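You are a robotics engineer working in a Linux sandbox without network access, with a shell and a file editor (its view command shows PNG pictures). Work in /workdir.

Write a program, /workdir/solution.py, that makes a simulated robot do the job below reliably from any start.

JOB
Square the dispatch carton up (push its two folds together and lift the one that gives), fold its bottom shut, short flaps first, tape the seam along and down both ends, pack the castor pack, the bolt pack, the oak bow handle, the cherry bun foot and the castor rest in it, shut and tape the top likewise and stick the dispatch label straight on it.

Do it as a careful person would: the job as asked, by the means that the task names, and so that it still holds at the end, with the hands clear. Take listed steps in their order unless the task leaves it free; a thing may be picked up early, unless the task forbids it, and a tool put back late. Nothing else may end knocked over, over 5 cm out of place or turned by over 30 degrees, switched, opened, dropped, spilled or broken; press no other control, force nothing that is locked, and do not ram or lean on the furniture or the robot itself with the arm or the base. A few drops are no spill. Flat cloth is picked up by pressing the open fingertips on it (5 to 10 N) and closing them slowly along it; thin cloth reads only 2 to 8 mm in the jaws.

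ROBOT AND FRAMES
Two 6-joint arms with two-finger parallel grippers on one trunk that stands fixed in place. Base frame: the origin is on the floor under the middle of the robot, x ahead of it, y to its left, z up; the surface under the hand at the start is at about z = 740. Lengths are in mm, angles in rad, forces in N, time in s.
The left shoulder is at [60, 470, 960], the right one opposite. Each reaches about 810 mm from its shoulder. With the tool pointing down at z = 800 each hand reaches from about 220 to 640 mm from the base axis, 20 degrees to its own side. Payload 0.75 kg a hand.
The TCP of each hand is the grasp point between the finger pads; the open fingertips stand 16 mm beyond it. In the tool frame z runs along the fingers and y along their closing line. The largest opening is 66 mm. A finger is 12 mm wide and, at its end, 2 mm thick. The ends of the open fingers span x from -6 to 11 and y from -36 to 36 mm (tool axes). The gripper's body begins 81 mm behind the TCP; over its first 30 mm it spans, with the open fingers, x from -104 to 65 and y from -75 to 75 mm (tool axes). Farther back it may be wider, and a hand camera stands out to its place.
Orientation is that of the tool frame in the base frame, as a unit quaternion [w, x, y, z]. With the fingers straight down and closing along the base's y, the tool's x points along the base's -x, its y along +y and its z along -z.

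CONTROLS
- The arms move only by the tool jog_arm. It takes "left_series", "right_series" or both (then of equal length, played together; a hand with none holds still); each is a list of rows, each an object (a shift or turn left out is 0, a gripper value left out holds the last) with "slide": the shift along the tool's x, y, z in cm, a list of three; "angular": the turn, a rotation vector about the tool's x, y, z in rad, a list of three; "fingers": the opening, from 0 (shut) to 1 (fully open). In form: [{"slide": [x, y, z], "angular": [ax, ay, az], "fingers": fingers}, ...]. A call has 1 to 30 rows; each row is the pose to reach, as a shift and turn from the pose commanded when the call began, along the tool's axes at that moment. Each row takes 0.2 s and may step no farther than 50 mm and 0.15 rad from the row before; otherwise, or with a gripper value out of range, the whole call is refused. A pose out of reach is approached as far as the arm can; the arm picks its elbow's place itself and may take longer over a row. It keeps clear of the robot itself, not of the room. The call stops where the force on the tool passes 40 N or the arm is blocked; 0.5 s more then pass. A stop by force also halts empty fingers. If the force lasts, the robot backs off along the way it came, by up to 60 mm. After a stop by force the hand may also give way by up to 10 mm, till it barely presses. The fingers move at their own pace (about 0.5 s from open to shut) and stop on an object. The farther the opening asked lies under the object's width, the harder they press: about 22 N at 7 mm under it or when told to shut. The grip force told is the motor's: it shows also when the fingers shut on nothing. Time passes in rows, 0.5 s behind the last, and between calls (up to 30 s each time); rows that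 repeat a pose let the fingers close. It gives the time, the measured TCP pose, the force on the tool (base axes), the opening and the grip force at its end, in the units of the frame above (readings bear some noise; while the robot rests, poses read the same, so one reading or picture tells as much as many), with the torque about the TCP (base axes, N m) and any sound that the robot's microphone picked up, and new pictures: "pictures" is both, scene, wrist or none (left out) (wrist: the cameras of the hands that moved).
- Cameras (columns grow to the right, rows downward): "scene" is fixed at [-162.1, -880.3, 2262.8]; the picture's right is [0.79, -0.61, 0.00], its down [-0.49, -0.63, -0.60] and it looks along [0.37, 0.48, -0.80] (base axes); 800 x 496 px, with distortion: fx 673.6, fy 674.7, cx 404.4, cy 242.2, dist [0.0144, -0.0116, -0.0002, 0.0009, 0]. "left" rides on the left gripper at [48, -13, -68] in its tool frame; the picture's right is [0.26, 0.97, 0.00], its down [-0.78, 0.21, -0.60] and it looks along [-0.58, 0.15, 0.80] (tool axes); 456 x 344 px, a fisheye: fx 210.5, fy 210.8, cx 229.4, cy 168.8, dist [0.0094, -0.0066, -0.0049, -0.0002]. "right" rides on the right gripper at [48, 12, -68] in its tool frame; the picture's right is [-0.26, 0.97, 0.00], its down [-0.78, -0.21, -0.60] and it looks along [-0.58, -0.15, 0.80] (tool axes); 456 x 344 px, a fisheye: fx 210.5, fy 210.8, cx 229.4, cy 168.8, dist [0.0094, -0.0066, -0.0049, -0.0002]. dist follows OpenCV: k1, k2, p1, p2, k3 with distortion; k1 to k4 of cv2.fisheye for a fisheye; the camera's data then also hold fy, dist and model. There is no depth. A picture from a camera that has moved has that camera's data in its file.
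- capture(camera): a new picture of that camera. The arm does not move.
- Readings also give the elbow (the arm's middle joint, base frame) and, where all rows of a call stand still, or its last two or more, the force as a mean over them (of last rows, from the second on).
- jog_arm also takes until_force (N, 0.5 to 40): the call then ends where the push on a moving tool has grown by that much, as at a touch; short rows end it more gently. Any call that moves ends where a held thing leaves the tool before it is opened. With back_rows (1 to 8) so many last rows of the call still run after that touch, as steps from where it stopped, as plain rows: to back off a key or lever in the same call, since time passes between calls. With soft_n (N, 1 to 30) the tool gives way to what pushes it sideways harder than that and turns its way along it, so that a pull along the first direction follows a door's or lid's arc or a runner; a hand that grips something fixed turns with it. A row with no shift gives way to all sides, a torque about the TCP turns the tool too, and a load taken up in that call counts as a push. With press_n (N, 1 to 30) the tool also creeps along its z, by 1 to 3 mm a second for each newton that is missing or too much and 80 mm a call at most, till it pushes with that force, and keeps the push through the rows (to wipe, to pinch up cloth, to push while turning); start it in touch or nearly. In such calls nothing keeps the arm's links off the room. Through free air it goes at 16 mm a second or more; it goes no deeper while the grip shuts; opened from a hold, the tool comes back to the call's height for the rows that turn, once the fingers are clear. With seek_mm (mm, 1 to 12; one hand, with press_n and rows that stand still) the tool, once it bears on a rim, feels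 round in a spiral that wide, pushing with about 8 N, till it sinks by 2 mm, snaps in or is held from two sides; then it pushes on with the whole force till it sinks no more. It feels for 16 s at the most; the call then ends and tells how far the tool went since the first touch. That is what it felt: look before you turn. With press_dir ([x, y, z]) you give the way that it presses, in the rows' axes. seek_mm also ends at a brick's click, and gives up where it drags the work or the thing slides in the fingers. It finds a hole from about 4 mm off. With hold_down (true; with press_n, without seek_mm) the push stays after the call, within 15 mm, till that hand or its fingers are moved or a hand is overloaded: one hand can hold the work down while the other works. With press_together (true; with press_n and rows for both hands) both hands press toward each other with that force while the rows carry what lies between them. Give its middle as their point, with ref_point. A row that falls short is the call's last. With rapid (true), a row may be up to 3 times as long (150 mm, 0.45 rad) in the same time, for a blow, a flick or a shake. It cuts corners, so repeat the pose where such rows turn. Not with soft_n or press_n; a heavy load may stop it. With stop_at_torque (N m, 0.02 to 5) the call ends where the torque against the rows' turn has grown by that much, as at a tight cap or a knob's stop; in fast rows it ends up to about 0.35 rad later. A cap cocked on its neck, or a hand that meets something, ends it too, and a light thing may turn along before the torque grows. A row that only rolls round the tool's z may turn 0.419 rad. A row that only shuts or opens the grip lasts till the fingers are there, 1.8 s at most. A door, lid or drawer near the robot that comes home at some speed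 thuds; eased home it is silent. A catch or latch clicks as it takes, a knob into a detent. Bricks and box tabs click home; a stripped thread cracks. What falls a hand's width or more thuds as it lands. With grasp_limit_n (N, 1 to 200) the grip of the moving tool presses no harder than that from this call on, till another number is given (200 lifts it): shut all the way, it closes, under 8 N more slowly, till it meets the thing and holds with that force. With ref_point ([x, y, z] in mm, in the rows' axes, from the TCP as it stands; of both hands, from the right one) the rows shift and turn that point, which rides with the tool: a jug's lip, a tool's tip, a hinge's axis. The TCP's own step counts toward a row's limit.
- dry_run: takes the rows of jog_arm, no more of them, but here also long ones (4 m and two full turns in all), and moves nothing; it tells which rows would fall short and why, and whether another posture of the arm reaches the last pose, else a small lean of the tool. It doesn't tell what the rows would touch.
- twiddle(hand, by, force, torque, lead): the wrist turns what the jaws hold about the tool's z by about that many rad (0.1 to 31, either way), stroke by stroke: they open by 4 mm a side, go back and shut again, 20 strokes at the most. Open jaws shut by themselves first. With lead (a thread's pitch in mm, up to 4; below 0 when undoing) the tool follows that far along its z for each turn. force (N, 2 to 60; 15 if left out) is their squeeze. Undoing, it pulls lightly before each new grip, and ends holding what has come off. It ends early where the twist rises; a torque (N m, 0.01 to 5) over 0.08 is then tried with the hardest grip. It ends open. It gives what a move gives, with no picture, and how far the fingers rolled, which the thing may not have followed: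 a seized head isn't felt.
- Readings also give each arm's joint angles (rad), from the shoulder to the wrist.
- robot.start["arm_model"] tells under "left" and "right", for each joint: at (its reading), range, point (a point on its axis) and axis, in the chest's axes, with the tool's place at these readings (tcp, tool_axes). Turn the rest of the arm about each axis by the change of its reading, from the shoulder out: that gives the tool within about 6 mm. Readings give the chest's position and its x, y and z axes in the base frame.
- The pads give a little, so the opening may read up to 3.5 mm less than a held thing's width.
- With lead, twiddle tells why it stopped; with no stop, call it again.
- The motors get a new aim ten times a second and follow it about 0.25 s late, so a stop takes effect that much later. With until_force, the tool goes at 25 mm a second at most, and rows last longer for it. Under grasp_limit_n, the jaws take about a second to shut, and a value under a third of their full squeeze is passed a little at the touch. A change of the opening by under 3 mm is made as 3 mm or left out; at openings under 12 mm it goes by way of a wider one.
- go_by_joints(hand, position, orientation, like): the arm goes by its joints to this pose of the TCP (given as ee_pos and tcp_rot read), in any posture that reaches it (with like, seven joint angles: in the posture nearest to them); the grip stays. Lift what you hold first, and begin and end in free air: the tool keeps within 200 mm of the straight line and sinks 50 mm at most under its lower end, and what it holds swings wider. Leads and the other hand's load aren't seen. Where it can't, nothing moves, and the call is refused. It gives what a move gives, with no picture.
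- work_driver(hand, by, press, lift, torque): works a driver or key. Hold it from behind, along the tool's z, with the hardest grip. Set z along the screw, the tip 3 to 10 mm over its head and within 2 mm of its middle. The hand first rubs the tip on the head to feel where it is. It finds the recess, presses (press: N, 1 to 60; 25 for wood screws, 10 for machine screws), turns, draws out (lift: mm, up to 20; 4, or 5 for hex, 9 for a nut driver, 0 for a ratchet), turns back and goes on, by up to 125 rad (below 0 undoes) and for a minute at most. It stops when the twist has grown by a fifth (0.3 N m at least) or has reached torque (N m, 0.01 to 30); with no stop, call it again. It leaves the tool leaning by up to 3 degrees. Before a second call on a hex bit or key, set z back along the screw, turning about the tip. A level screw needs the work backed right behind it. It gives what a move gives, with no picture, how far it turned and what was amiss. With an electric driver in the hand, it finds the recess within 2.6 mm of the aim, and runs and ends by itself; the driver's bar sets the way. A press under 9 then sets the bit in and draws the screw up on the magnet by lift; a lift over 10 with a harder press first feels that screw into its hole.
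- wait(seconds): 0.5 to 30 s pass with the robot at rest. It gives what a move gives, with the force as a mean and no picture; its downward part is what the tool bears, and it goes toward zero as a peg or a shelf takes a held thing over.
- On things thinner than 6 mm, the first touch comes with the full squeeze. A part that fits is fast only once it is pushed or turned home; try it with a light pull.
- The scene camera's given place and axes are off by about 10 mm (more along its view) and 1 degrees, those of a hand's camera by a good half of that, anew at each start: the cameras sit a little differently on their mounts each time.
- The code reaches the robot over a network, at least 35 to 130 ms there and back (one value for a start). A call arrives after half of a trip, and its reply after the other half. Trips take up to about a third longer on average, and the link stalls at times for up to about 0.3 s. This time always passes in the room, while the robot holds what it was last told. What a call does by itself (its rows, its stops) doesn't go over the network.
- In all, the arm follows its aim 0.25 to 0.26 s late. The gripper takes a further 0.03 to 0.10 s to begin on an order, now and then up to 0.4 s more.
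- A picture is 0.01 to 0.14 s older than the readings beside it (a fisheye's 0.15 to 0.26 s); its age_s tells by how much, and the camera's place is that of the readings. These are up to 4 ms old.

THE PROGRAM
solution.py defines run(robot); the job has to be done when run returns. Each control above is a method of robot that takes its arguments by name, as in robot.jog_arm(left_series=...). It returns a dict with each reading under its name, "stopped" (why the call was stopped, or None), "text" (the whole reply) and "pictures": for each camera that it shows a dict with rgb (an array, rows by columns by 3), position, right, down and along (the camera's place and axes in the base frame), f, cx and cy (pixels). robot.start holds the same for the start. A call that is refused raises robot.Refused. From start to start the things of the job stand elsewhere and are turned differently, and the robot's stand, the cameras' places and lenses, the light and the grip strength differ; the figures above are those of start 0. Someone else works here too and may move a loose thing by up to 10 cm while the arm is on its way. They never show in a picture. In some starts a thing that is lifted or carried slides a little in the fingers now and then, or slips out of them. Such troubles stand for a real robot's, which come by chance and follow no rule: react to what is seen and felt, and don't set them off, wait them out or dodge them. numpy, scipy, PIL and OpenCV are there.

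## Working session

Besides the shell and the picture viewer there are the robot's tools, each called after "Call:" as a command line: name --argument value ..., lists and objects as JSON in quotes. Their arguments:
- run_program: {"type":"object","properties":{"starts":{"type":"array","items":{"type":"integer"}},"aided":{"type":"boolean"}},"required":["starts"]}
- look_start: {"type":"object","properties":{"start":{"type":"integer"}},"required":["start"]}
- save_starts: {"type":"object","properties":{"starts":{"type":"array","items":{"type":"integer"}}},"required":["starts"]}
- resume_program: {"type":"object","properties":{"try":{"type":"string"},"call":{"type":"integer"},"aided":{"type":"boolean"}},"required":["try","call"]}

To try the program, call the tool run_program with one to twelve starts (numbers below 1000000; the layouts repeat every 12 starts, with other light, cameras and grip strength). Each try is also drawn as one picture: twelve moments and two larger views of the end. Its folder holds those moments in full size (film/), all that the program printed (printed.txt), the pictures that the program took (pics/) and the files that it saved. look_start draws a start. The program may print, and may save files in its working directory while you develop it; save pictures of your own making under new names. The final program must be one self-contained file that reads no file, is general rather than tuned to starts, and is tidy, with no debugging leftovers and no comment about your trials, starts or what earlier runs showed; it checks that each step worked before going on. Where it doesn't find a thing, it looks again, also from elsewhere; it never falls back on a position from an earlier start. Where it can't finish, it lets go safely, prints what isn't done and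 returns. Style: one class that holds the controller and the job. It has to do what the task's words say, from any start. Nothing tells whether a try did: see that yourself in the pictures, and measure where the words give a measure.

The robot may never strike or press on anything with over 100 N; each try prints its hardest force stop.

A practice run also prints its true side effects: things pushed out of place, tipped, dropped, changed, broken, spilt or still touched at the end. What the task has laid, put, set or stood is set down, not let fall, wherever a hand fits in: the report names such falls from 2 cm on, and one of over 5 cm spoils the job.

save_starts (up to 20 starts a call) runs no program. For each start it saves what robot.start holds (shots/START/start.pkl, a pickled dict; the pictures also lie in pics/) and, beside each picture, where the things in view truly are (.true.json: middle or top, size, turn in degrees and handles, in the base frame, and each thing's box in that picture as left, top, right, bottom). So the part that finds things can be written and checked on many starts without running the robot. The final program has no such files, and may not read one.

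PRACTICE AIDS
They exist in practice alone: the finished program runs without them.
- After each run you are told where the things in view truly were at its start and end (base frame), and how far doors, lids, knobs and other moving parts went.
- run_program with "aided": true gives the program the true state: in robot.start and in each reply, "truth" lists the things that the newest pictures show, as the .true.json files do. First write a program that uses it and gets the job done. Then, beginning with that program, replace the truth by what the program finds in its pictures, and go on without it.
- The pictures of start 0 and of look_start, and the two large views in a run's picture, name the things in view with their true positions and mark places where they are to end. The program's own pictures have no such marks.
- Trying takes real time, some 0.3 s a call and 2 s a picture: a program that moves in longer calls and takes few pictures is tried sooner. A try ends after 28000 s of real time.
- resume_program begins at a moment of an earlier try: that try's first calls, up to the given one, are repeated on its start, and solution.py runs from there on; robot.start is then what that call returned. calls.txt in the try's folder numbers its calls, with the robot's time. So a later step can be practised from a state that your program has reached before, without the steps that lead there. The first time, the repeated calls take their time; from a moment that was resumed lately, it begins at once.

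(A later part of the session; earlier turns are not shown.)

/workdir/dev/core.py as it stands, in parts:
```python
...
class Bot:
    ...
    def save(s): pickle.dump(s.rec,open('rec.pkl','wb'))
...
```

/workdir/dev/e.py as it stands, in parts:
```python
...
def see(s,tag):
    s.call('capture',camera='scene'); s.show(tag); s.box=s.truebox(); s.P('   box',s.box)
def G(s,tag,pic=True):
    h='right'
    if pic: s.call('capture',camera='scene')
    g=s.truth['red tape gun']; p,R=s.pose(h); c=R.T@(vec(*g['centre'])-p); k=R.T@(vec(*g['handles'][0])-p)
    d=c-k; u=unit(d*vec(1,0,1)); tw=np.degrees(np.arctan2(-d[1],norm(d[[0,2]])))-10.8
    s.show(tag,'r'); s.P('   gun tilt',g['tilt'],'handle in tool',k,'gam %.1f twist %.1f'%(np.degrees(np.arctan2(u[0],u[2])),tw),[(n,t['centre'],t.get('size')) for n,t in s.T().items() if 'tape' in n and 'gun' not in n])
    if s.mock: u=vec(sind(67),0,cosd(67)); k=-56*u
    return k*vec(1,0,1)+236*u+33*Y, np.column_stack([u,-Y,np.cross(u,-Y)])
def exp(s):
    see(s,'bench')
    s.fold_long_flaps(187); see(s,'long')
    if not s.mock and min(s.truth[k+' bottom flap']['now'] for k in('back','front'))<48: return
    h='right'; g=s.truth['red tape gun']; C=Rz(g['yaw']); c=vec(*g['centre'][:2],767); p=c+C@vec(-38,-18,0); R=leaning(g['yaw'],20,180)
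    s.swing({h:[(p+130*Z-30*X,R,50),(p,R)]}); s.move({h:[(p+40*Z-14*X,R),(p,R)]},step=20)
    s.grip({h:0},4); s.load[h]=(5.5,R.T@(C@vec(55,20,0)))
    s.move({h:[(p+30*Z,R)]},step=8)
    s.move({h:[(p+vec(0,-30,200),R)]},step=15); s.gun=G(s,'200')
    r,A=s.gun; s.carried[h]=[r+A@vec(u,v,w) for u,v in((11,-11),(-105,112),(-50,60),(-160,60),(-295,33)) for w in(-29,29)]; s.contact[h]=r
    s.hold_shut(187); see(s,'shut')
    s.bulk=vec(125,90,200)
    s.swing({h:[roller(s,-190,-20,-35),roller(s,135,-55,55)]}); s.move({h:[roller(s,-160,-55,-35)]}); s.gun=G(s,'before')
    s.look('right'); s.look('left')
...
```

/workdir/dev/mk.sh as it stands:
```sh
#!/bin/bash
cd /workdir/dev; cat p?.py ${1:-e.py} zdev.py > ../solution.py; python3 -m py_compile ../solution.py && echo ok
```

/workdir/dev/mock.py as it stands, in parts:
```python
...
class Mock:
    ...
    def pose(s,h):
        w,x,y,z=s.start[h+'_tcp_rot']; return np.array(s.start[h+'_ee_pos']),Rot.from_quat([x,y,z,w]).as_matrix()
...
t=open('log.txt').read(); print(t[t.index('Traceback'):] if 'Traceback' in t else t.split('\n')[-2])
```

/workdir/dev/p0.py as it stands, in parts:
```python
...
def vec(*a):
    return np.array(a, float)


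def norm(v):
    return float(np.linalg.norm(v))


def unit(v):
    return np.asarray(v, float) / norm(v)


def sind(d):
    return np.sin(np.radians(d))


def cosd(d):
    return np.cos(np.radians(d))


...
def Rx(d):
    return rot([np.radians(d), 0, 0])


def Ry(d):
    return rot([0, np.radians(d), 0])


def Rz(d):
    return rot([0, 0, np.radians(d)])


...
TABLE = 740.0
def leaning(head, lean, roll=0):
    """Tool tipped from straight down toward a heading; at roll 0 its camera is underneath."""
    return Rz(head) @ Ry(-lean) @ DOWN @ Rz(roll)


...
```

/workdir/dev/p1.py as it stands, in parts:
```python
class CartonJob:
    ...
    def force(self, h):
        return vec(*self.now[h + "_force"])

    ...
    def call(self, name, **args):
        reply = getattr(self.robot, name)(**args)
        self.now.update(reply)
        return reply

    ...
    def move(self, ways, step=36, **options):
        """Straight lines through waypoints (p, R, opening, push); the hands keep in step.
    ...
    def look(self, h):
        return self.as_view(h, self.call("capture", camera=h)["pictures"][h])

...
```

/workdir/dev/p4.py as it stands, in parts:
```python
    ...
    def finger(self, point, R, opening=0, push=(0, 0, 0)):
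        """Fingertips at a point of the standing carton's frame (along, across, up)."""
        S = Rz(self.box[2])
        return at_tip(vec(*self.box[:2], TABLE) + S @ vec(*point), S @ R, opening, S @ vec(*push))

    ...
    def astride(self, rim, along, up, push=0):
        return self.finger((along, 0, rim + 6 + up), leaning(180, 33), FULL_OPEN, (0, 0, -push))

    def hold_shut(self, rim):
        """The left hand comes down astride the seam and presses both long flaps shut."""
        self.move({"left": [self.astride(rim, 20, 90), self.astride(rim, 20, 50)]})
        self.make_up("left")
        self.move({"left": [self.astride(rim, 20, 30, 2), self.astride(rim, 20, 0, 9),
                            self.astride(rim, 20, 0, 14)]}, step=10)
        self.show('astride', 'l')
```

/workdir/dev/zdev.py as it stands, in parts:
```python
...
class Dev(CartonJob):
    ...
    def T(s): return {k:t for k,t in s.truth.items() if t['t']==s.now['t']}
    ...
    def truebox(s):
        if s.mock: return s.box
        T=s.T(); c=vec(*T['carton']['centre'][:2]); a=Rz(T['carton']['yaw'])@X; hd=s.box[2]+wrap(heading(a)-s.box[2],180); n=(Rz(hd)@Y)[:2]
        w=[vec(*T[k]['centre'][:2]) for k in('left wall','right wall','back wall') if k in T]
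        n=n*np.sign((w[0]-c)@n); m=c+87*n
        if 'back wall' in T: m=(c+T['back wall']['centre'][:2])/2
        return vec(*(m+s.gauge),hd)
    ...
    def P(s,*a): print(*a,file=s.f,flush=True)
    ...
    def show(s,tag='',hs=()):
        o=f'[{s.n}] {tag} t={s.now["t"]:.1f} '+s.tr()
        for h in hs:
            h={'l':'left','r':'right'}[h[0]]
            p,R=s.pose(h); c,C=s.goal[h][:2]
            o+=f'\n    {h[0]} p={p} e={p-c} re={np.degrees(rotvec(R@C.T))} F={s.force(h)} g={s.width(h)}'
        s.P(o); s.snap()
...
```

Call:
resume_program --try "046_start6" --call 63 --aided true

```text
start 6: the program ran to its end; ended at 231 s after 28 calls; force stops 0; side effects: spares gun is still touched; picture: runs/051_start6/film.png
truly, at the start (base frame, mm): dispatch carton middle [490.0, 40.0, 742.0], turned -90.0 degrees; castor pack middle [709.0, 243.0, 757.0], turned -111.0 degrees; dispatch carton inside top [445.0, 40.0, 828.0], turned -90.0 degrees; bolt pack middle [554.0, 308.0, 755.0], turned 55.0 degrees; oak bow handle middle [440.0, 267.0, 755.0], turned -149.0 degrees; cherry bun foot middle [407.0, 397.0, 759.0], turned -148.0 degrees; castor rest middle [327.0, 278.0, 749.0], turned -41.0 degrees; dispatch label middle [575.0, -490.0, 815.0], turned -90.0 degrees; dispatch carton back bottom flap middle [396.0, -130.0, 752.0], turned to 0.0 degrees (shut 90.0, open 0.0); dispatch carton front bottom flap middle [396.0, 40.0, 742.0], turned to 0.0 degrees (shut 90.0, open 0.0); dispatch carton left bottom flap middle [400.0, 75.0, 749.0], turned to 0.0 degrees (shut 90.0, open 0.0); dispatch carton back wall middle [490.0, -130.0, 752.0], turned to 178.0 degrees (shut 90.0, open 0.0); dispatch carton left wall middle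 [490.0, 75.0, 749.0], turned to 2.0 degrees (shut 90.0, open 0.0); dispatch carton left top flap middle [580.0, 75.0, 749.0], turned to 0.0 degrees (shut 90.0, open 0.0); dispatch carton back top flap middle [584.0, -130.0, 752.0], turned to 0.0 degrees (shut 90.0, open 0.0); dispatch carton front top flap middle [584.0, 40.0, 742.0], turned to 0.0 degrees (shut 90.0, open 0.0)
truly, at the end (base frame, mm): dispatch carton middle [358.0, -190.0, 876.0], turned -41.0 degrees; castor pack middle [709.0, 243.0, 757.0], turned -111.0 degrees; dispatch carton inside top [415.0, -125.0, 921.0], turned -41.0 degrees; bolt pack middle [554.0, 308.0, 755.0], turned 55.0 degrees; oak bow handle middle [440.0, 267.0, 755.0], turned -149.0 degrees; cherry bun foot middle [407.0, 397.0, 759.0], turned -148.0 degrees; castor rest middle [327.0, 278.0, 749.0], turned -41.0 degrees; dispatch label middle [575.0, -490.0, 815.0], turned -90.0 degrees; red tape gun middle [500.0, -385.0, 972.0], turned -1.0 degrees; dispatch carton back bottom flap middle [450.0, -86.0, 953.0], turned to 53.3 degrees (shut 90.0, open 0.0); dispatch carton left bottom flap middle [356.0, -73.0, 924.0], turned to 88.8 degrees (shut 90.0, open 0.0); dispatch carton back wall middle [473.0, -60.0, 876.0], turned to 90.3 degrees (shut 90.0, open 0.0); dispatch carton front bottom flap middle [380.0, -165.0, 954.0], turned to 51.1 degrees (shut 90.0, open 0.0); dispatch carton right bottom flap middle [475.0, -177.0, 924.0], turned to 88.9 degrees (shut 90.0, open 0.0); dispatch carton right wall middle [507.0, -205.0, 876.0], turned to 89.7 degrees (shut 90.0, open 0.0); dispatch carton left wall middle [324.0, -45.0, 876.0], turned to 89.7 degrees (shut 90.0, open 0.0)
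truly, parts that move: dispatch carton back bottom flap turns from 90 (shut) to 0 (open) degrees: 0 at the start, 0 to 90.3 on the way, 53.3 at the end; dispatch carton front bottom flap turns from 90 (shut) to 0 (open) degrees: 0 at the start, 0 to 90.3 on the way, 51.1 at the end; dispatch carton left bottom flap turns from 90 (shut) to 0 (open) degrees: 0 at the start, 0 to 90.3 on the way, 88.8 at the end; dispatch carton back wall turns from 90 (shut) to 0 (open) degrees: 178 at the start, 90.3 to 178 on the way, 90.3 at the end; dispatch carton left wall turns from 90 (shut) to 0 (open) degrees: 2 at the start, 2 to 89.7 on the way, 89.7 at the end; dispatch carton left top flap turns from 90 (shut) to 0 (open) degrees: 0 at the start, 0 to 0 on the way, -0 at the end; dispatch carton back top flap turns from 90 (shut) to 0 (open) degrees: 0 at the start, -2 to 1.4 on the way, 1.4 at the end; dispatch carton front top flap turns from 90 (shut) to 0 (open) degrees: 0 at the start, 0 to 0 on the way, 0 at the end
```

```bash
cd /workdir && cat $(dev/L)/log.txt | tail -n +27
```

```text
    r p=[ 411.5 -159.8  941.1] e=[-0.3  0.5 -4. ] re=[-0.3  0.1 -0.4] F=[ 0.9 -2.6 12. ] g=0.0
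[84] long t=214.6 C[358, -190, 876] y-41 t90 a=89.7 babo=53 fbo=51 lbo=89 rbo=89 
   box [ 415.5 -125.   139. ]
[91] 200 t=230.8 C[358, -190, 876] y-41 t90 a=89.7 babo=53 fbo=51 lbo=89 rbo=89 
    r p=[ 462.8 -395.2  967.6] e=[1.8 2.8 0.6] re=[ 0.1 -0.1  0.2] F=[-0.8  0.1 -6. ] g=21.8
   gun tilt 1 handle in tool [-51.1   5.6 -25.5] gam 68.6 twist -1.4 []
Traceback run:921 exp:852 hold_shut:825 move:430 play:915 play:376 nearest:339 Trouble('the left hand cannot reach [ 394. -106. 1036.]')
real 55 s, sim 231 s
```

```bash
cd /workdir && python3 - <<'E'
s=open('dev/p4.py').read()
s=s.replace('self.astride(rim, 20, 90), self.astride(rim, 20, 50)','self.astride(rim, 60, 70), self.astride(rim, 45, 50)').replace('astride(rim, 20,','astride(rim, 45,')
open('dev/p4.py','w').write(s)
s=open('dev/e.py').read()
i=s.index("    see(s,'bench')"); j=s.index("    r,A=s.gun; s.carried")
open('dev/e_gun.py','w').write(s)
s=s[:i]+"    h='right'; s.gun=G(s,'held')\n"+s[j:]
open('dev/e.py','w').write(s)
E
sh dev/mk.sh && python3 dev/mock.py runs/051_start6 91 && grep mock /tmp/mock/log.txt | tail -4
```

```text
ok
real 0 s, sim 241 s
  mock 93 l:[65, 41, 46, -14, 63, 27] m29
  mock 94 l:[65, 41, 55, -16, 54, 29] m29
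  mock 96 r:[-4, 35, 69, 76, 64, -60] m35
  mock 97 r:[-2, 32, 80, 81, 60, -69] m38
```

Call:
resume_program --try "051_start6" --call 91 --aided true

```text
start 6: the program ran to its end; ended at 242 s after 9 calls; force stops 0; side effects: spares carton back bottom is still touched; spares carton front bottom is still touched; spares gun is still touched; picture: runs/052_start6/film.png
truly, at the start (base frame, mm): dispatch carton middle [490.0, 40.0, 742.0], turned -90.0 degrees; castor pack middle [709.0, 243.0, 757.0], turned -111.0 degrees; dispatch carton inside top [445.0, 40.0, 828.0], turned -90.0 degrees; bolt pack middle [554.0, 308.0, 755.0], turned 55.0 degrees; oak bow handle middle [440.0, 267.0, 755.0], turned -149.0 degrees; cherry bun foot middle [407.0, 397.0, 759.0], turned -148.0 degrees; castor rest middle [327.0, 278.0, 749.0], turned -41.0 degrees; dispatch label middle [575.0, -490.0, 815.0], turned -90.0 degrees; dispatch carton back bottom flap middle [396.0, -130.0, 752.0], turned to 0.0 degrees (shut 90.0, open 0.0); dispatch carton front bottom flap middle [396.0, 40.0, 742.0], turned to 0.0 degrees (shut 90.0, open 0.0); dispatch carton left bottom flap middle [400.0, 75.0, 749.0], turned to 0.0 degrees (shut 90.0, open 0.0); dispatch carton back wall middle [490.0, -130.0, 752.0], turned to 178.0 degrees (shut 90.0, open 0.0); dispatch carton left wall middle [490.0, 75.0, 749.0], turned to 2.0 degrees (shut 90.0, open 0.0); dispatch carton left top flap middle [580.0, 75.0, 749.0], turned to 0.0 degrees (shut 90.0, open 0.0); dispatch carton back top flap middle [584.0, -130.0, 752.0], turned to 0.0 degrees (shut 90.0, open 0.0); dispatch carton front top flap middle [584.0, 40.0, 742.0], turned to 0.0 degrees (shut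 90.0, open 0.0)
truly, at the end (base frame, mm): dispatch carton middle [359.0, -189.0, 876.0], turned -41.0 degrees; castor pack middle [709.0, 243.0, 757.0], turned -111.0 degrees; dispatch carton inside top [416.0, -124.0, 921.0], turned -41.0 degrees; bolt pack middle [554.0, 308.0, 755.0], turned 55.0 degrees; oak bow handle middle [440.0, 267.0, 755.0], turned -149.0 degrees; cherry bun foot middle [407.0, 397.0, 759.0], turned -148.0 degrees; castor rest middle [327.0, 278.0, 749.0], turned -41.0 degrees; dispatch label middle [575.0, -490.0, 815.0], turned -90.0 degrees; dispatch carton left bottom flap middle [357.0, -72.0, 923.0], turned to 90.1 degrees (shut 90.0, open 0.0); dispatch carton back bottom flap middle [445.0, -91.0, 927.0], turned to 90.3 degrees (shut 90.0, open 0.0); red tape gun middle [631.0, -316.0, 958.0], turned 137.0 degrees; dispatch carton front bottom flap middle [387.0, -157.0, 927.0], turned to 90.3 degrees (shut 90.0, open 0.0); dispatch carton left wall middle [325.0, -44.0, 876.0], turned to 89.7 degrees (shut 90.0, open 0.0); dispatch carton back wall middle [474.0, -59.0, 876.0], turned to 90.3 degrees (shut 90.0, open 0.0); dispatch carton right bottom flap middle [475.0, -176.0, 923.0], turned to 90.1 degrees (shut 90.0, open 0.0); dispatch carton left top flap middle [325.0, -44.0, 786.0], turned to -0.0 degrees (shut 90.0, open 0.0)
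truly, parts that move: dispatch carton back bottom flap turns from 90 (shut) to 0 (open) degrees: 0 at the start, 0 to 90.3 on the way, 90.3 at the end; dispatch carton front bottom flap turns from 90 (shut) to 0 (open) degrees: 0 at the start, 0 to 90.3 on the way, 90.3 at the end; dispatch carton left bottom flap turns from 90 (shut) to 0 (open) degrees: 0 at the start, 0 to 90.3 on the way, 90.1 at the end; dispatch carton back wall turns from 90 (shut) to 0 (open) degrees: 178 at the start, 90.3 to 178 on the way, 90.3 at the end; dispatch carton left wall turns from 90 (shut) to 0 (open) degrees: 2 at the start, 2 to 89.7 on the way, 89.7 at the end; dispatch carton left top flap turns from 90 (shut) to 0 (open) degrees: 0 at the start, 0 to 0 on the way, -0 at the end; dispatch carton back top flap turns from 90 (shut) to 0 (open) degrees: 0 at the start, -2 to 1.4 on the way, 1.4 at the end; dispatch carton front top flap turns from 90 (shut) to 0 (open) degrees: 0 at the start, 0 to 0 on the way, 0 at the end
```

```bash
cd /workdir && cat $(dev/L)/log.txt; ls $(dev/L)/pics | tail; cat dev/mont.py
```

```text
resumed 91 0.8
[92] held t=230.9 C[358, -190, 876] y-41 t90 a=89.7 babo=53 fbo=51 lbo=89 rbo=89 
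    r p=[ 463.  -394.9  968. ] e=[2.  3.1 1. ] re=[ 0.1 -0.1  0.2] F=[-0.1  0.6 -6.1] g=21.8
   gun tilt 1 handle in tool [-51.5   5.8 -25.2] gam 68.6 twist -1.4 []
[94] astride t=234.6 C[359, -189, 876] y-41 t90 a=89.7 babo=90 fbo=90 lbo=90 rbo=90 
    l p=[378.5 -89.3 944.3] e=[ 3.6  0.4 -2.1] re=[-0.1 -0.2  0.1] F=[-0.3  1.2 17.1] g=64.9
[95] shut t=234.6 C[359, -189, 876] y-41 t90 a=89.7 babo=90 fbo=90 lbo=90 rbo=90 
   box [ 416.5 -124.   139. ]
[98] before t=241.2 C[359, -189, 876] y-41 t90 a=89.7 babo=90 fbo=90 lbo=90 rbo=90 
    r p=[ 639.7 -308.6  996.4] e=[ 1.5  1.8 -3.3] re=[-0.2  0.3 -0.1] F=[ 5.1  0.2 -4.9] g=21.8
   gun tilt 91 handle in tool [-52.6  -4.8 -34.5] gam 67.5 twist -1.2 []
real 20 s, sim 241 s
122_scene.json
122_scene.png
125_scene.json
125_scene.png
128_scene.json
128_scene.png
129_right.json
129_right.png
130_left.json
130_left.png
import sys,glob
from PIL import Image, ImageDraw
def mont(files,cols=3,w=600,out='/tmp/a.png',crop=None):
    ims=[Image.open(f).convert('RGB') for f in files]
    if crop: ims=[i.crop(crop) for i in ims]
    ims=[i.resize((w,int(i.height*w/i.width)),Image.LANCZOS) for i in ims]
    h=max(i.height for i in ims); rows=(len(ims)+cols-1)//cols
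    M=Image.new('RGB',(w*cols,h*rows))
    for k,(i,f) in enumerate(zip(ims,files)):
        ImageDraw.Draw(i).text((3,3),f.split('/')[-1],fill=(255,255,0)); M.paste(i,((k%cols)*w,(k//cols)*h))
    M.save(out)
if __name__=='__main__':
    mont(sys.argv[3:],int(sys.argv[1]),int(sys.argv[2]))
```

```bash
cd /workdir && python3 - <<'E'
from PIL import Image
d='runs/052_start6/pics/'
a=Image.open(d+'128_scene.png').crop((330,60,630,300)).resize((600,480),Image.LANCZOS)
o=Image.new('RGB',(600+2*460,480)); o.paste(a,(0,0))
for i,f in enumerate(('129_right.png','130_left.png')): o.paste(Image.open(d+f),(600+460*i,60))
o.save('/tmp/a.png')
E
```

```text
(no output)
```

View /tmp/a.png

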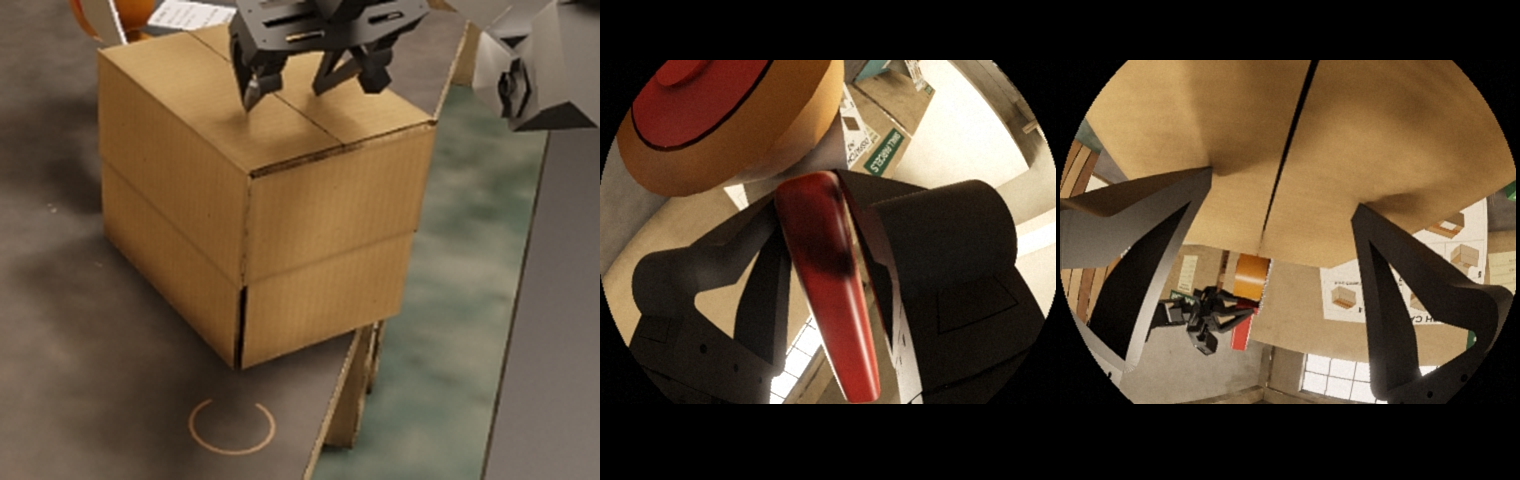

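```bash
cd /workdir && cat > dev/e.py <<'E'

    def init_job(self): pass
def see(s,tag):
    s.call('capture',camera='scene'); s.show(tag); s.box=s.truebox(); s.P('   box',s.box)
def G(s,tag,pic=True):
    h='right'
    if pic: s.call('capture',camera='scene')
    g=s.truth['red tape gun']; p,R=s.pose(h); c=R.T@(vec(*g['centre'])-p); k=R.T@(vec(*g['handles'][0])-p)
    d=c-k; u=unit(d*vec(1,0,1)); tw=np.degrees(np.arctan2(-d[1],norm(d[[0,2]])))-10.8
    ut=u*cosd(tw)-Y*sind(tw); vt=-Y*cosd(tw)-u*sind(tw); rt=k+236*ut-33*vt
    s.show(tag,'r'); s.P('   k',k,'gam %.1f tw %.1f'%(np.degrees(np.arctan2(u[0],u[2])),tw),'roller',Rz(-s.box[2])@(p+R@rt-vec(*s.box[:2],927)),'F',Rz(-s.box[2])@s.force(h),[(n,t['centre'],t.get('size')) for n,t in s.T().items() if 'tape' in n and 'gun' not in n])
    if s.mock: u=vec(sind(67),0,cosd(67)); rt=180*u+33*Y
    return rt, np.column_stack([u,-Y,np.cross(u,-Y)])
def roller(s,a,z,b,push=(0,0),across=0,rim=187):
    r,A=s.gun; S=Rz(s.box[2]); R=S@Rz(180)@Ry(-b)@np.column_stack([-Z,X,-Y])@A.T
    return vec(*s.box[:2],TABLE+rim+z)+S@vec(a,across,0)-R@r,R,0,S@vec(push[0],0,push[1])
def exp(s):
    h='right'; s.gun=G(s,'before'); s.contact[h]=s.gun[0]
    def go(tag,*w,step=10): s.move({h:[roller(s,*x) for x in w]},step=step); G(s,tag,False)
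    go('touch',(-135,-55,-35),(-135,-55,-35,(3,0)))
    go('press',(-135,-55,-35,(6,0)))
    go('up',(-135,-25,-35,(6,0)))
    go('edge',(-135,0,-25,(5,0)))
    go('round',(-131,10,-10,(4,-4)),(-123,13,0,(0,-8)))
    go('top',(-100,13,10,(0,-14)))
    go('top',(-70,13,15,(0,-14)))
    s.call('capture',camera='scene'); s.look('left')
E
sh dev/mk.sh && python3 dev/mock.py runs/052_start6 98
```

```text
ok
real 0 s, sim 253 s
```

Call:
resume_program --try "052_start6" --call 98 --aided true

```text
start 6: the program ran to its end; ended at 254 s after 10 calls; force stops 0; side effects: spares carton back bottom is still touched; spares carton front bottom is still touched; spares gun is still touched; picture: runs/053_start6/film.png
truly, at the start (base frame, mm): dispatch carton middle [490.0, 40.0, 742.0], turned -90.0 degrees; castor pack middle [709.0, 243.0, 757.0], turned -111.0 degrees; dispatch carton inside top [445.0, 40.0, 828.0], turned -90.0 degrees; bolt pack middle [554.0, 308.0, 755.0], turned 55.0 degrees; oak bow handle middle [440.0, 267.0, 755.0], turned -149.0 degrees; cherry bun foot middle [407.0, 397.0, 759.0], turned -148.0 degrees; castor rest middle [327.0, 278.0, 749.0], turned -41.0 degrees; dispatch label middle [575.0, -490.0, 815.0], turned -90.0 degrees; dispatch carton back bottom flap middle [396.0, -130.0, 752.0], turned to 0.0 degrees (shut 90.0, open 0.0); dispatch carton front bottom flap middle [396.0, 40.0, 742.0], turned to 0.0 degrees (shut 90.0, open 0.0); dispatch carton left bottom flap middle [400.0, 75.0, 749.0], turned to 0.0 degrees (shut 90.0, open 0.0); dispatch carton back wall middle [490.0, -130.0, 752.0], turned to 178.0 degrees (shut 90.0, open 0.0); dispatch carton left wall middle [490.0, 75.0, 749.0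], turned to 2.0 degrees (shut 90.0, open 0.0); dispatch carton left top flap middle [580.0, 75.0, 749.0], turned to 0.0 degrees (shut 90.0, open 0.0); dispatch carton back top flap middle [584.0, -130.0, 752.0], turned to 0.0 degrees (shut 90.0, open 0.0); dispatch carton front top flap middle [584.0, 40.0, 742.0], turned to 0.0 degrees (shut 90.0, open 0.0)
truly, at the end (base frame, mm): dispatch carton middle [359.0, -189.0, 876.0], turned -41.0 degrees; castor pack middle [709.0, 243.0, 757.0], turned -111.0 degrees; dispatch carton inside top [416.0, -124.0, 921.0], turned -41.0 degrees; bolt pack middle [554.0, 308.0, 755.0], turned 55.0 degrees; oak bow handle middle [440.0, 267.0, 755.0], turned -149.0 degrees; cherry bun foot middle [407.0, 397.0, 759.0], turned -148.0 degrees; castor rest middle [327.0, 278.0, 749.0], turned -41.0 degrees; dispatch label middle [575.0, -490.0, 815.0], turned -90.0 degrees; dispatch carton left bottom flap middle [357.0, -72.0, 923.0], turned to 90.0 degrees (shut 90.0, open 0.0); dispatch carton back bottom flap middle [445.0, -91.0, 927.0], turned to 90.3 degrees (shut 90.0, open 0.0); red tape gun middle [506.0, -202.0, 1062.0], turned -46.0 degrees; dispatch carton front bottom flap middle [387.0, -157.0, 927.0], turned to 90.3 degrees (shut 90.0, open 0.0); dispatch carton left wall middle [324.0, -44.0, 876.0], turned to 89.7 degrees (shut 90.0, open 0.0); dispatch carton back wall middle [474.0, -59.0, 876.0], turned to 90.3 degrees (shut 90.0, open 0.0); dispatch carton right bottom flap middle [475.0, -176.0, 923.0], turned to 90.1 degrees (shut 90.0, open 0.0); dispatch carton left top flap middle [325.0, -44.0, 786.0], turned to -0.0 degrees (shut 90.0, open 0.0)
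truly, parts that move: dispatch carton back bottom flap turns from 90 (shut) to 0 (open) degrees: 0 at the start, 0 to 90.3 on the way, 90.3 at the end; dispatch carton front bottom flap turns from 90 (shut) to 0 (open) degrees: 0 at the start, 0 to 90.3 on the way, 90.3 at the end; dispatch carton left bottom flap turns from 90 (shut) to 0 (open) degrees: 0 at the start, 0 to 90.1 on the way, 90 at the end; dispatch carton back wall turns from 90 (shut) to 0 (open) degrees: 178 at the start, 90.3 to 178 on the way, 90.3 at the end; dispatch carton left wall turns from 90 (shut) to 0 (open) degrees: 2 at the start, 2 to 89.7 on the way, 89.7 at the end; dispatch carton left top flap turns from 90 (shut) to 0 (open) degrees: 0 at the start, 0 to 0 on the way, -0 at the end; dispatch carton back top flap turns from 90 (shut) to 0 (open) degrees: 0 at the start, 0 to 0 on the way, 0 at the end; dispatch carton front top flap turns from 90 (shut) to 0 (open) degrees: 0 at the start, 0 to 0 on the way, 0 at the end
```

```bash
cd /workdir && cat $(dev/L)/log.txt; cat > dev/last.py <<'E'
"""last.py [n]: newest scene crop + last wrist pictures"""
import sys,glob,subprocess
from PIL import Image
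d=subprocess.check_output('/workdir/dev/L',shell=True,text=True).strip()+'/pics/'
n=int(sys.argv[1]) if len(sys.argv)>1 else 1
sc=sorted(glob.glob(d+'*scene.png'))[-1]; w=sorted(glob.glob(d+'*left.png')+glob.glob(d+'*right.png'))[-n:]
o=Image.new('RGB',(560+460*n,450)); o.paste(Image.open(sc).crop((330,40,630,281)).resize((560,450),Image.LANCZOS),(0,0))
for i,f in enumerate(w): o.paste(Image.open(f),(560+460*i,50))
o.save('/tmp/a.png')
E
python3 dev/last.py
```

```text
resumed 98 0.8
[99] before t=241.3 C[359, -189, 876] y-41 t90 a=89.7 babo=90 fbo=90 lbo=90 rbo=90 
    r p=[ 639.3 -308.5  996.6] e=[ 1.1  1.9 -3. ] re=[-0.1  0.2 -0.1] F=[ 4.7  0.  -5.1] g=21.8
   k [-52.7  -5.2 -34.2] gam 67.6 tw -1.2 roller [-162.6    1.8  -53.6] F [-3.5 -3.1 -5.1] []
[100] touch t=242.9 C[359, -189, 876] y-41 t90 a=89.7 babo=90 fbo=90 lbo=90 rbo=90 
    r p=[ 621.3 -284.4  993. ] e=[ 0.   2.4 -2.4] re=[ 0.1  0.3 -0.2] F=[ 6.  -1.6 -5.6] g=21.8
   k [-53.2  -5.5 -32.4] gam 67.7 tw -1.1 roller [-133.3   -3.9  -57.5] F [-5.6 -2.7 -5.6] []
[101] press t=243.9 C[359, -189, 876] y-41 t90 a=89.7 babo=90 fbo=90 lbo=90 rbo=90 
    r p=[ 621.2 -284.3  993.1] e=[-0.1  2.4 -2.3] re=[ 0.2  0.5 -0.2] F=[ 8.3 -3.3 -4.5] g=21.8
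   k [-53.1  -5.3 -32.5] gam 67.6 tw -0.8 roller [-133.3   -3.9  -57.5] F [-8.4 -3.  -4.5] []
  >> 102 heard: rip
[102] up t=245.1 C[359, -189, 876] y-41 t90 a=89.7 babo=90 fbo=90 lbo=90 rbo=90 
    r p=[ 620.5 -283.8 1022.3] e=[-0.8  2.9 -3.1] re=[ 0.5  1.2 -0.2] F=[ 3.6 -3.3 -6.8] g=22.1
   k [-52.8  -3.1 -33. ] gam 67.4 tw 0.6 roller [-133.4   -3.4  -29.7] F [-4.9  0.1 -6.8] []
[103] edge t=247.1 C[359, -189, 876] y-41 t90 a=89.7 babo=90 fbo=90 lbo=90 rbo=90 
    r p=[ 602.1 -266.1 1067.9] e=[-1.5  5.3 -2.5] re=[0.3 0.6 0.1] F=[ 6.5 -1.9 -4.5] g=22.1
   k [-52.2  -3.8 -32.4] gam 67.4 tw 1.0 roller [-134.5   -5.1   -6.7] F [-6.2 -2.8 -4.5] []
[104] round t=249.8 C[359, -189, 876] y-41 t90 a=89.7 babo=90 fbo=90 lbo=90 rbo=90 
    r p=[ 544.1 -220.1 1096.9] e=[  2.5  -2.7 -16.6] re=[-2.   0.5  0.3] F=[ 4.1  0.3 -4.2] g=21.8
   k [-51.4  -6.  -29.7] gam 67.1 tw -0.2 roller [-134.5    0.4   -7.3] F [-2.9 -2.9 -4.2] []
  >> 105 heard: rip
[105] top t=251.6 C[359, -189, 876] y-41 t90 a=89.7 babo=90 fbo=90 lbo=90 rbo=90 
    r p=[ 512.3 -196.9 1090.2] e=[ 11.2 -14.6 -26.4] re=[-3.4  0.8 -1.1] F=[ 7.7 -3.2 -4.2] g=22.4
   k [-50.3  -3.5 -27.7] gam 67.3 tw 1.7 roller [-134.4    7.1  -16.9] F [-7.9 -2.6 -4.2] []
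[106] top t=253.2 C[359, -189, 876] y-41 t90 a=89.7 babo=90 fbo=90 lbo=90 rbo=90 
    r p=[ 483.  -172.4 1087. ] e=[ 16.1 -19.9 -29.1] re=[-3.4  0.8 -1.9] F=[ 8.3 -2.8 -4.5] g=24.1
   k [-47.6   4.1 -26.8] gam 66.3 tw 9.1 roller [-135.2    5.3  -15.7] F [-8.1 -3.3 -4.5] []
real 20 s, sim 253 s
```

View /tmp/a.png

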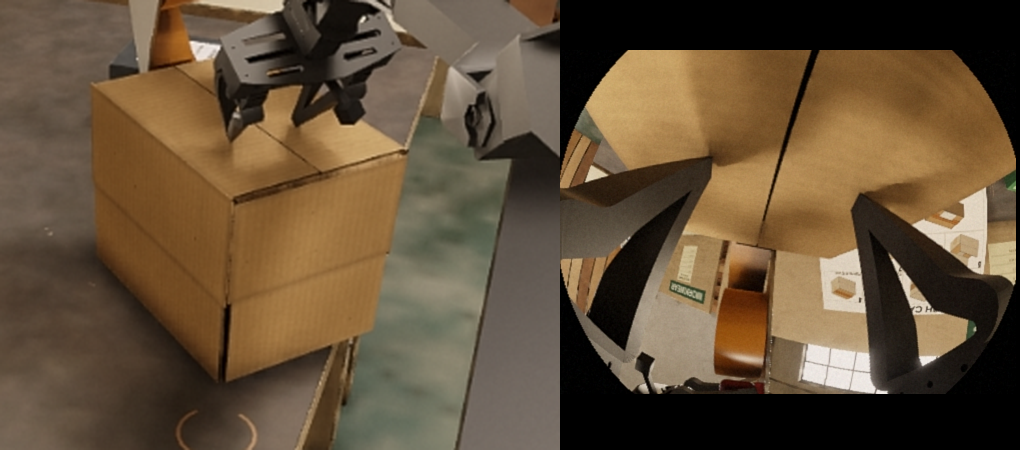

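```bash
cd /workdir && python3 - <<'E'
s=open('dev/e.py').read()
i=s.index("    go('touch'")
s=s[:i]+'''    go('press',(-135,-55,-35),(-135,-55,-35,(6,0)))
    go('edge',(-135,-45,-35,(6,3)),(-135,0,-25,(5,3)))
    go('round',(-133,14,-15,(4,3)),(-120,16,-5,(3,0)))
    go('top',(-108,13,5,(3,-6)),(-90,13,15,(3,-14)))
    go('top',(-60,13,20,(3,-14)))
    s.call('capture',camera='scene'); s.look('left')
    side=lambda up,push=0:s.finger((45,-62,191+up),Rx(35)@leaning(180,25),0,(0,0,-push))
    s.move({'left':[s.astride(187,45,0),s.astride(187,45,20),side(25),side(5)]},step=20); s.show('off','l')
    s.move({'left':[side(0,4),side(0,14)]},step=10); s.show('side','l')
    go('top',(0,13,25,(3,-14)),(60,13,25,(3,-14)),step=15)
    go('top',(105,13,30,(3,-12)),step=15)
    s.call('capture',camera='scene'); s.look('left')
    go('corner',(122,13,38,(3,-6)),(132,9,45,(1,-5)))
    go('corner',(136,0,50,(-3,-4)),(135,-15,55,(-6,-3)))
    go('wall',(135,-58,55,(-6,-3)))
    s.call('capture',camera='scene'); s.look('left')
'''
open('dev/e.py','w').write(s)
E
sh dev/mk.sh && python3 dev/mock.py runs/052_start6 98
```

```text
ok
real 0 s, sim 265 s
```

Call:
resume_program --try "052_start6" --call 98 --aided true

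```text
start 6: the program ran to its end; ended at 267 s after 19 calls; force stops 0; side effects: spares carton back bottom is still touched; spares gun is still touched; picture: runs/054_start6/film.png
truly, at the start (base frame, mm): dispatch carton middle [490.0, 40.0, 742.0], turned -90.0 degrees; castor pack middle [709.0, 243.0, 757.0], turned -111.0 degrees; dispatch carton inside top [445.0, 40.0, 828.0], turned -90.0 degrees; bolt pack middle [554.0, 308.0, 755.0], turned 55.0 degrees; oak bow handle middle [440.0, 267.0, 755.0], turned -149.0 degrees; cherry bun foot middle [407.0, 397.0, 759.0], turned -148.0 degrees; castor rest middle [327.0, 278.0, 749.0], turned -41.0 degrees; dispatch label middle [575.0, -490.0, 815.0], turned -90.0 degrees; dispatch carton back bottom flap middle [396.0, -130.0, 752.0], turned to 0.0 degrees (shut 90.0, open 0.0); dispatch carton front bottom flap middle [396.0, 40.0, 742.0], turned to 0.0 degrees (shut 90.0, open 0.0); dispatch carton left bottom flap middle [400.0, 75.0, 749.0], turned to 0.0 degrees (shut 90.0, open 0.0); dispatch carton back wall middle [490.0, -130.0, 752.0], turned to 178.0 degrees (shut 90.0, open 0.0); dispatch carton left wall middle [490.0, 75.0, 749.0], turned to 2.0 degrees (shut 90.0, open 0.0); dispatch carton left top flap middle [580.0, 75.0, 749.0], turned to 0.0 degrees (shut 90.0, open 0.0); dispatch carton back top flap middle [584.0, -130.0, 752.0], turned to 0.0 degrees (shut 90.0, open 0.0); dispatch carton front top flap middle [584.0, 40.0, 742.0], turned to 0.0 degrees (shut 90.0, open 0.0)
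truly, at the end (base frame, mm): castor pack middle [709.0, 243.0, 757.0], turned -111.0 degrees; dispatch carton inside top [416.0, -125.0, 921.0], turned -41.0 degrees; bolt pack middle [554.0, 308.0, 755.0], turned 55.0 degrees; oak bow handle middle [440.0, 267.0, 755.0], turned -149.0 degrees; cherry bun foot middle [407.0, 397.0, 759.0], turned -148.0 degrees; castor rest middle [327.0, 278.0, 749.0], turned -41.0 degrees; dispatch carton back bottom flap middle [445.0, -92.0, 927.0], turned to 90.3 degrees (shut 90.0, open 0.0); red tape gun middle [265.0, 23.0, 983.0], turned -44.0 degrees; dispatch carton back wall middle [473.0, -60.0, 876.0], turned to 90.3 degrees (shut 90.0, open 0.0); dispatch carton left bottom flap middle [357.0, -73.0, 923.0], turned to 90.1 degrees (shut 90.0, open 0.0); dispatch carton left wall middle [324.0, -44.0, 876.0], turned to 89.7 degrees (shut 90.0, open 0.0); dispatch carton front bottom flap middle [387.0, -157.0, 927.0], turned to 90.2 degrees (shut 90.0, open 0.0); dispatch carton back top flap middle [473.0, -60.0, 783.0], turned to 0.9 degrees (shut 90.0, open 0.0); dispatch carton left top flap middle [324.0, -44.0, 786.0], turned to -0.0 degrees (shut 90.0, open 0.0); leaflet middle [849.0, -50.0, 873.0], turned -90.0 degrees
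truly, parts that move: dispatch carton back bottom flap turns from 90 (shut) to 0 (open) degrees: 0 at the start, 0 to 90.3 on the way, 90.3 at the end; dispatch carton front bottom flap turns from 90 (shut) to 0 (open) degrees: 0 at the start, 0 to 90.3 on the way, 90.2 at the end; dispatch carton left bottom flap turns from 90 (shut) to 0 (open) degrees: 0 at the start, 0 to 90.1 on the way, 90.1 at the end; dispatch carton back wall turns from 90 (shut) to 0 (open) degrees: 178 at the start, 90.3 to 178 on the way, 90.3 at the end; dispatch carton left wall turns from 90 (shut) to 0 (open) degrees: 2 at the start, 2 to 89.7 on the way, 89.7 at the end; dispatch carton left top flap turns from 90 (shut) to 0 (open) degrees: 0 at the start, 0 to 0 on the way, -0 at the end; dispatch carton back top flap turns from 90 (shut) to 0 (open) degrees: 0 at the start, 0 to 1.4 on the way, 0.9 at the end; dispatch carton front top flap turns from 90 (shut) to 0 (open) degrees: 0 at the start, 0 to 0 on the way, 0 at the end
```

```bash
cd /workdir && cat $(dev/L)/log.txt | sed 's/ lbo=90 rbo=90//'; python3 dev/last.py 2
```

```text
resumed 98 0.8
[99] before t=241.3 C[359, -189, 876] y-41 t90 a=89.7 babo=90 fbo=90 
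    r p=[ 639.3 -308.5  996.6] e=[ 1.1  1.9 -3. ] re=[-0.1  0.2 -0.1] F=[ 4.7  0.  -5.1] g=21.8
   k [-52.7  -5.2 -34.2] gam 67.6 tw -1.2 roller [-162.6    1.8  -53.6] F [-3.5 -3.1 -5.1] []
[100] press t=243.0 C[359, -189, 876] y-41 t90 a=89.7 babo=90 fbo=90 
    r p=[ 621.5 -283.7  993.1] e=[ 0.2  3.1 -2.3] re=[ 0.2  0.5 -0.3] F=[ 6.5 -3.  -5.4] g=21.8
   k [-52.9  -5.  -32.3] gam 68.0 tw -0.4 roller [-133.7   -2.9  -58.6] F [-6.9 -2.  -5.4] []
  >> 101 heard: rip, rip
[101] edge t=245.4 C[359, -189, 876] y-41 t90 a=89.7 babo=90 fbo=90 
    r p=[ 602.5 -267.  1075.2] e=[-1.1  4.4  4.8] re=[ 2.1  1.6 -0.8] F=[ 2.8 -2.  -3.1] g=22.1
   k [-53.6  -3.6 -31.6] gam 68.1 tw 1.3 roller [-131.7   -6.1    4. ] F [-3.4 -0.3 -3.1] []
[102] round t=248.0 C[359, -189, 876] y-41 t90 a=89.7 babo=90 fbo=90 
    r p=[ 545.5 -214.8 1111.5] e=[-5.1 10.5 -1.5] re=[1. 1. 1.] F=[ 2.9 -0.3 -2.8] g=21.8
   k [-52.6  -6.1 -28.6] gam 68.5 tw -0.7 roller [-108.2   -5.5   12.8] F [-2.4 -1.7 -2.8] []
  >> 103 heard: rip
[103] top t=250.6 C[359, -189, 876] y-41 t90 a=89.7 babo=90 fbo=90 
    r p=[ 476.3 -162.  1118.5] e=[-5.6  3.6  2.4] re=[ 1.5  0.7 -0. ] F=[ 1.5 -1.1  9.5] g=21.8
   k [-52.9  -5.6 -26.1] gam 69.0 tw -0.6 roller [-82.2  -3.1  12.6] F [-1.9 -0.2  9.5] []
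  >> 104 heard: rip
[104] top t=252.4 C[359, -189, 876] y-41 t90 a=89.7 babo=90 fbo=90 
    r p=[ 442.6 -132.3 1117.5] e=[-5.2  3.6  3.3] re=[ 1.9  1.  -0. ] F=[ 2.  -0.4  8.8] g=21.8
   k [-52.1  -5.8 -24.5] gam 68.9 tw -0.9 roller [-51.   -5.1  11.8] F [-1.8 -1.   8.8] []
[107] off t=255.1 C[359, -189, 876] y-41 t90 a=89.7 babo=90 fbo=90 
    l p=[428.6 -34.1 948.8] e=[5.  2.8 0.9] re=[-0.3  0.1  0.1] F=[-0.2 -0.6  0.3] g=0.0
[108] side t=256.3 C[358, -189, 876] y-41 t90 a=89.7 babo=90 fbo=90 
    l p=[429.2 -33.8 942.3] e=[ 5.6  3.2 -0.6] re=[-0.5  0.2  0.6] F=[-1.5  2.1 18. ] g=0.0
  >> 109 heard: rip, rip
[109] top t=259.0 C[358, -190, 876] y-41 t90 a=89.7 babo=90 fbo=90 
    r p=[ 342.1  -42.4 1107.6] e=[-3.7  4.8 -3.5] re=[0.1 0.9 0.4] F=[ 0.5 -2.9  6.4] g=22.8
   k [-53.9  -0.3 -22.7] gam 69.3 tw 4.7 roller [48.1 -4.4 11.7] F [-2.3  1.9  6.4] []
  >> 110 heard: rip
[110] top t=260.4 C[358, -190, 876] y-41 t90 a=89.7 babo=90 fbo=90 
    r p=[ 293.7   -2.7 1102.7] e=[-7.   5.4 -3.9] re=[1.1 1.4 0.2] F=[-0.1 -3.4  4. ] g=22.8
   k [-55.6   0.4 -21.5] gam 70.1 tw 4.5 roller [101.   -1.9  11.9] F [-2.2  2.6  4. ] []
  >> 113 heard: rip
[113] corner t=263.2 a=89.7 babo=90 fbo=90 
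    r p=[ 244.6   38.1 1074.8] e=[-4.7  1.5 -7. ] re=[0.6 1.3 0. ] F=[-0.7 -3.6 -4.2] g=21.8
   k [-52.7  -5.2 -22.9] gam 68.1 tw -0.6 roller [135.2  -5.5  -2.1] F [-1.8  3.2 -4.2] []
  >> 114 heard: rip
[114] corner t=265.1 a=89.7 babo=90 fbo=90 
    r p=[ 234.7   51.4 1033.4] e=[ 5.6 -2.9 -4.9] re=[-0.2  0.9 -0.6] F=[-3.1  0.3 -3.9] g=22.8
   k [-52.5  -9.5 -21.1] gam 69.0 tw -5.4 roller [136.3  -5.2 -32.5] F [ 2.5  1.8 -3.9] []
  >> 115 heard: rip
[115] wall t=266.7 a=89.7 babo=90 fbo=90 
    r p=[235.5  52.  991.3] e=[ 6.4 -2.3 -4. ] re=[-0.6  0.3 -0.9] F=[-3.4  3.6 -2.2] g=22.8
   k [-52.6 -10.1 -20.8] gam 69.2 tw -6.3 roller [137.   -5.3 -75.1] F [ 4.9 -0.5 -2.2] []
real 40 s, sim 267 s
```

View /tmp/a.png

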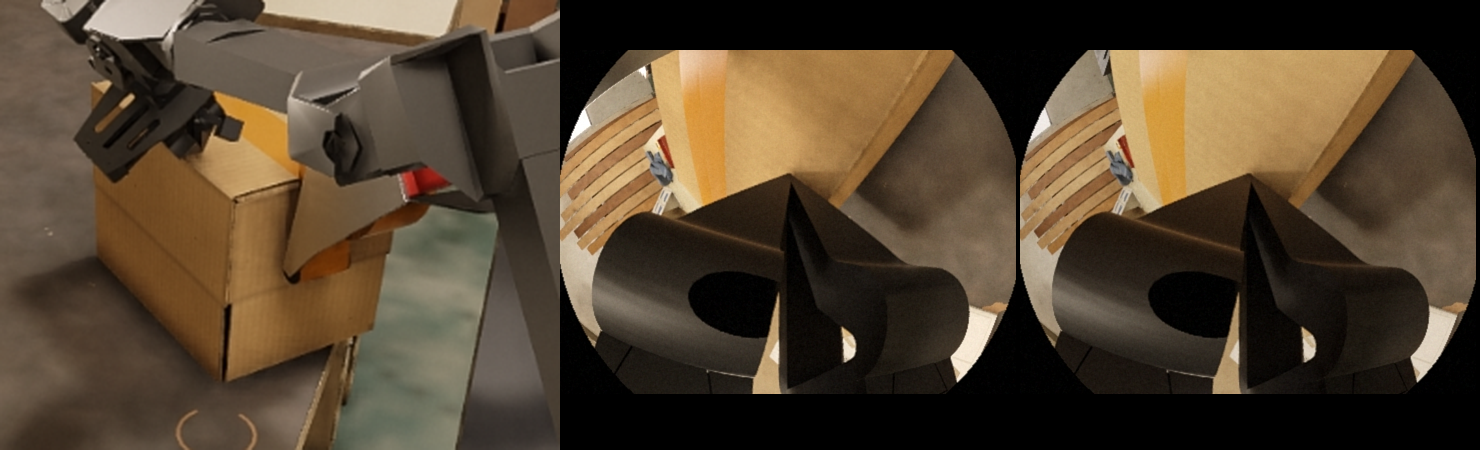

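View /workdir/runs/054_start6/film.png

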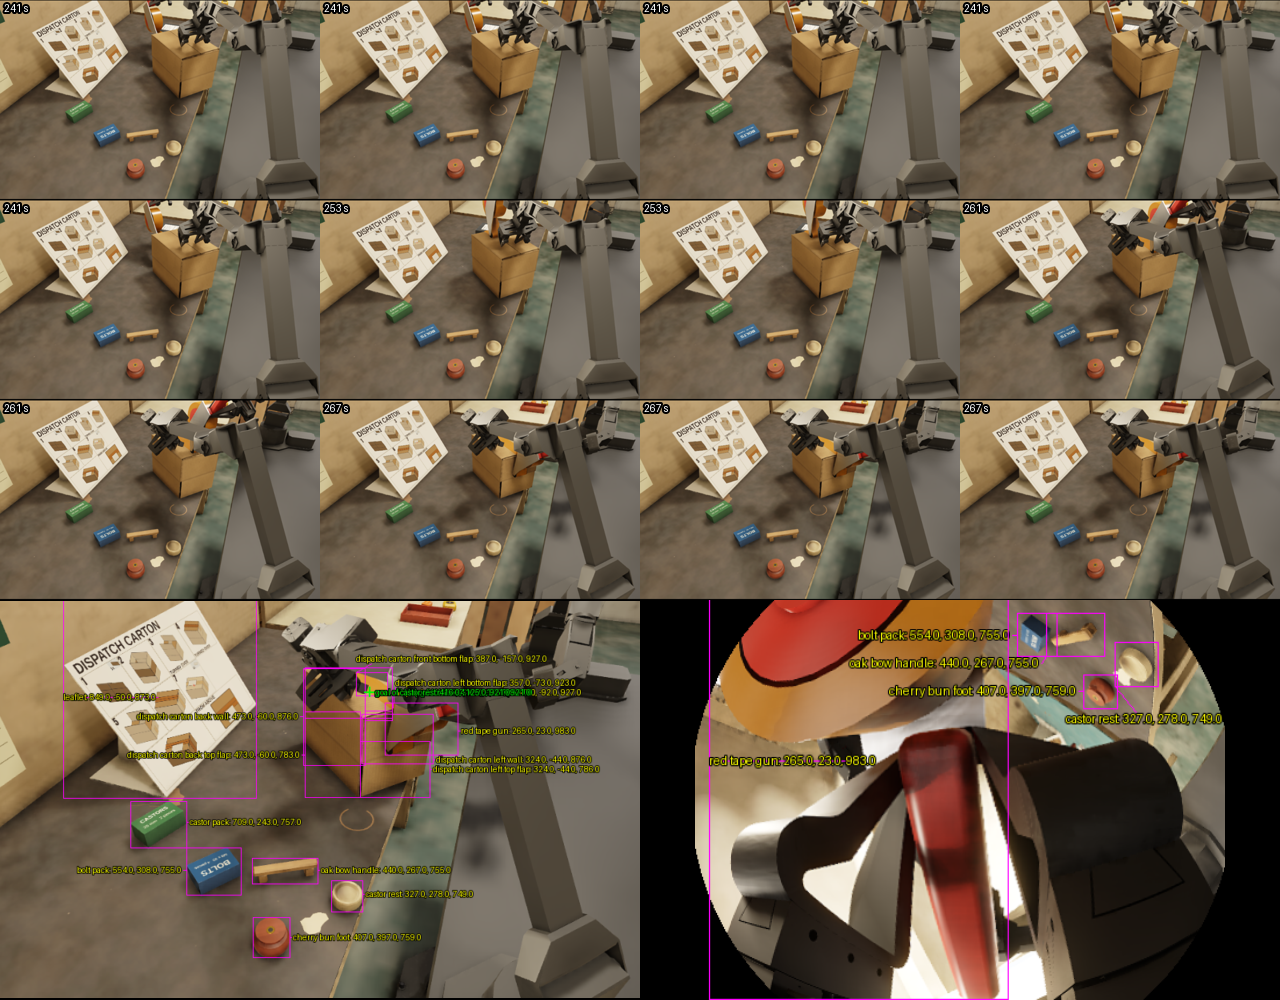

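```bash
cd /workdir && cp dev/e.py dev/e_tape.py && python3 - <<'E'
s=open('dev/e.py').read()
i=s.index("def exp(s):")
s=s[:i]+'''def exp(s):
    h='right'; s.call('capture',camera='scene')
    def go(tag,*w,step=10): s.move({h:[roller(s,*x) for x in w]},step=step); G(s,tag,False)
    go('wall',(135,-45,55,(-6,-3)))
    for b in(45,37,30,22,14): go(b,(135+max(0,37-b)*.35,-50,b,(-4,-1)))
    s.call('capture',camera='scene')
    go('out',(165,-50,14)); go('out',(200,-40,14))
    s.call('capture',camera='scene')
'''
open('dev/e.py','w').write(s)
E
sh dev/mk.sh && python3 dev/mock.py runs/054_start6 114
```

```text
ok
real 0 s, sim 275 s
```

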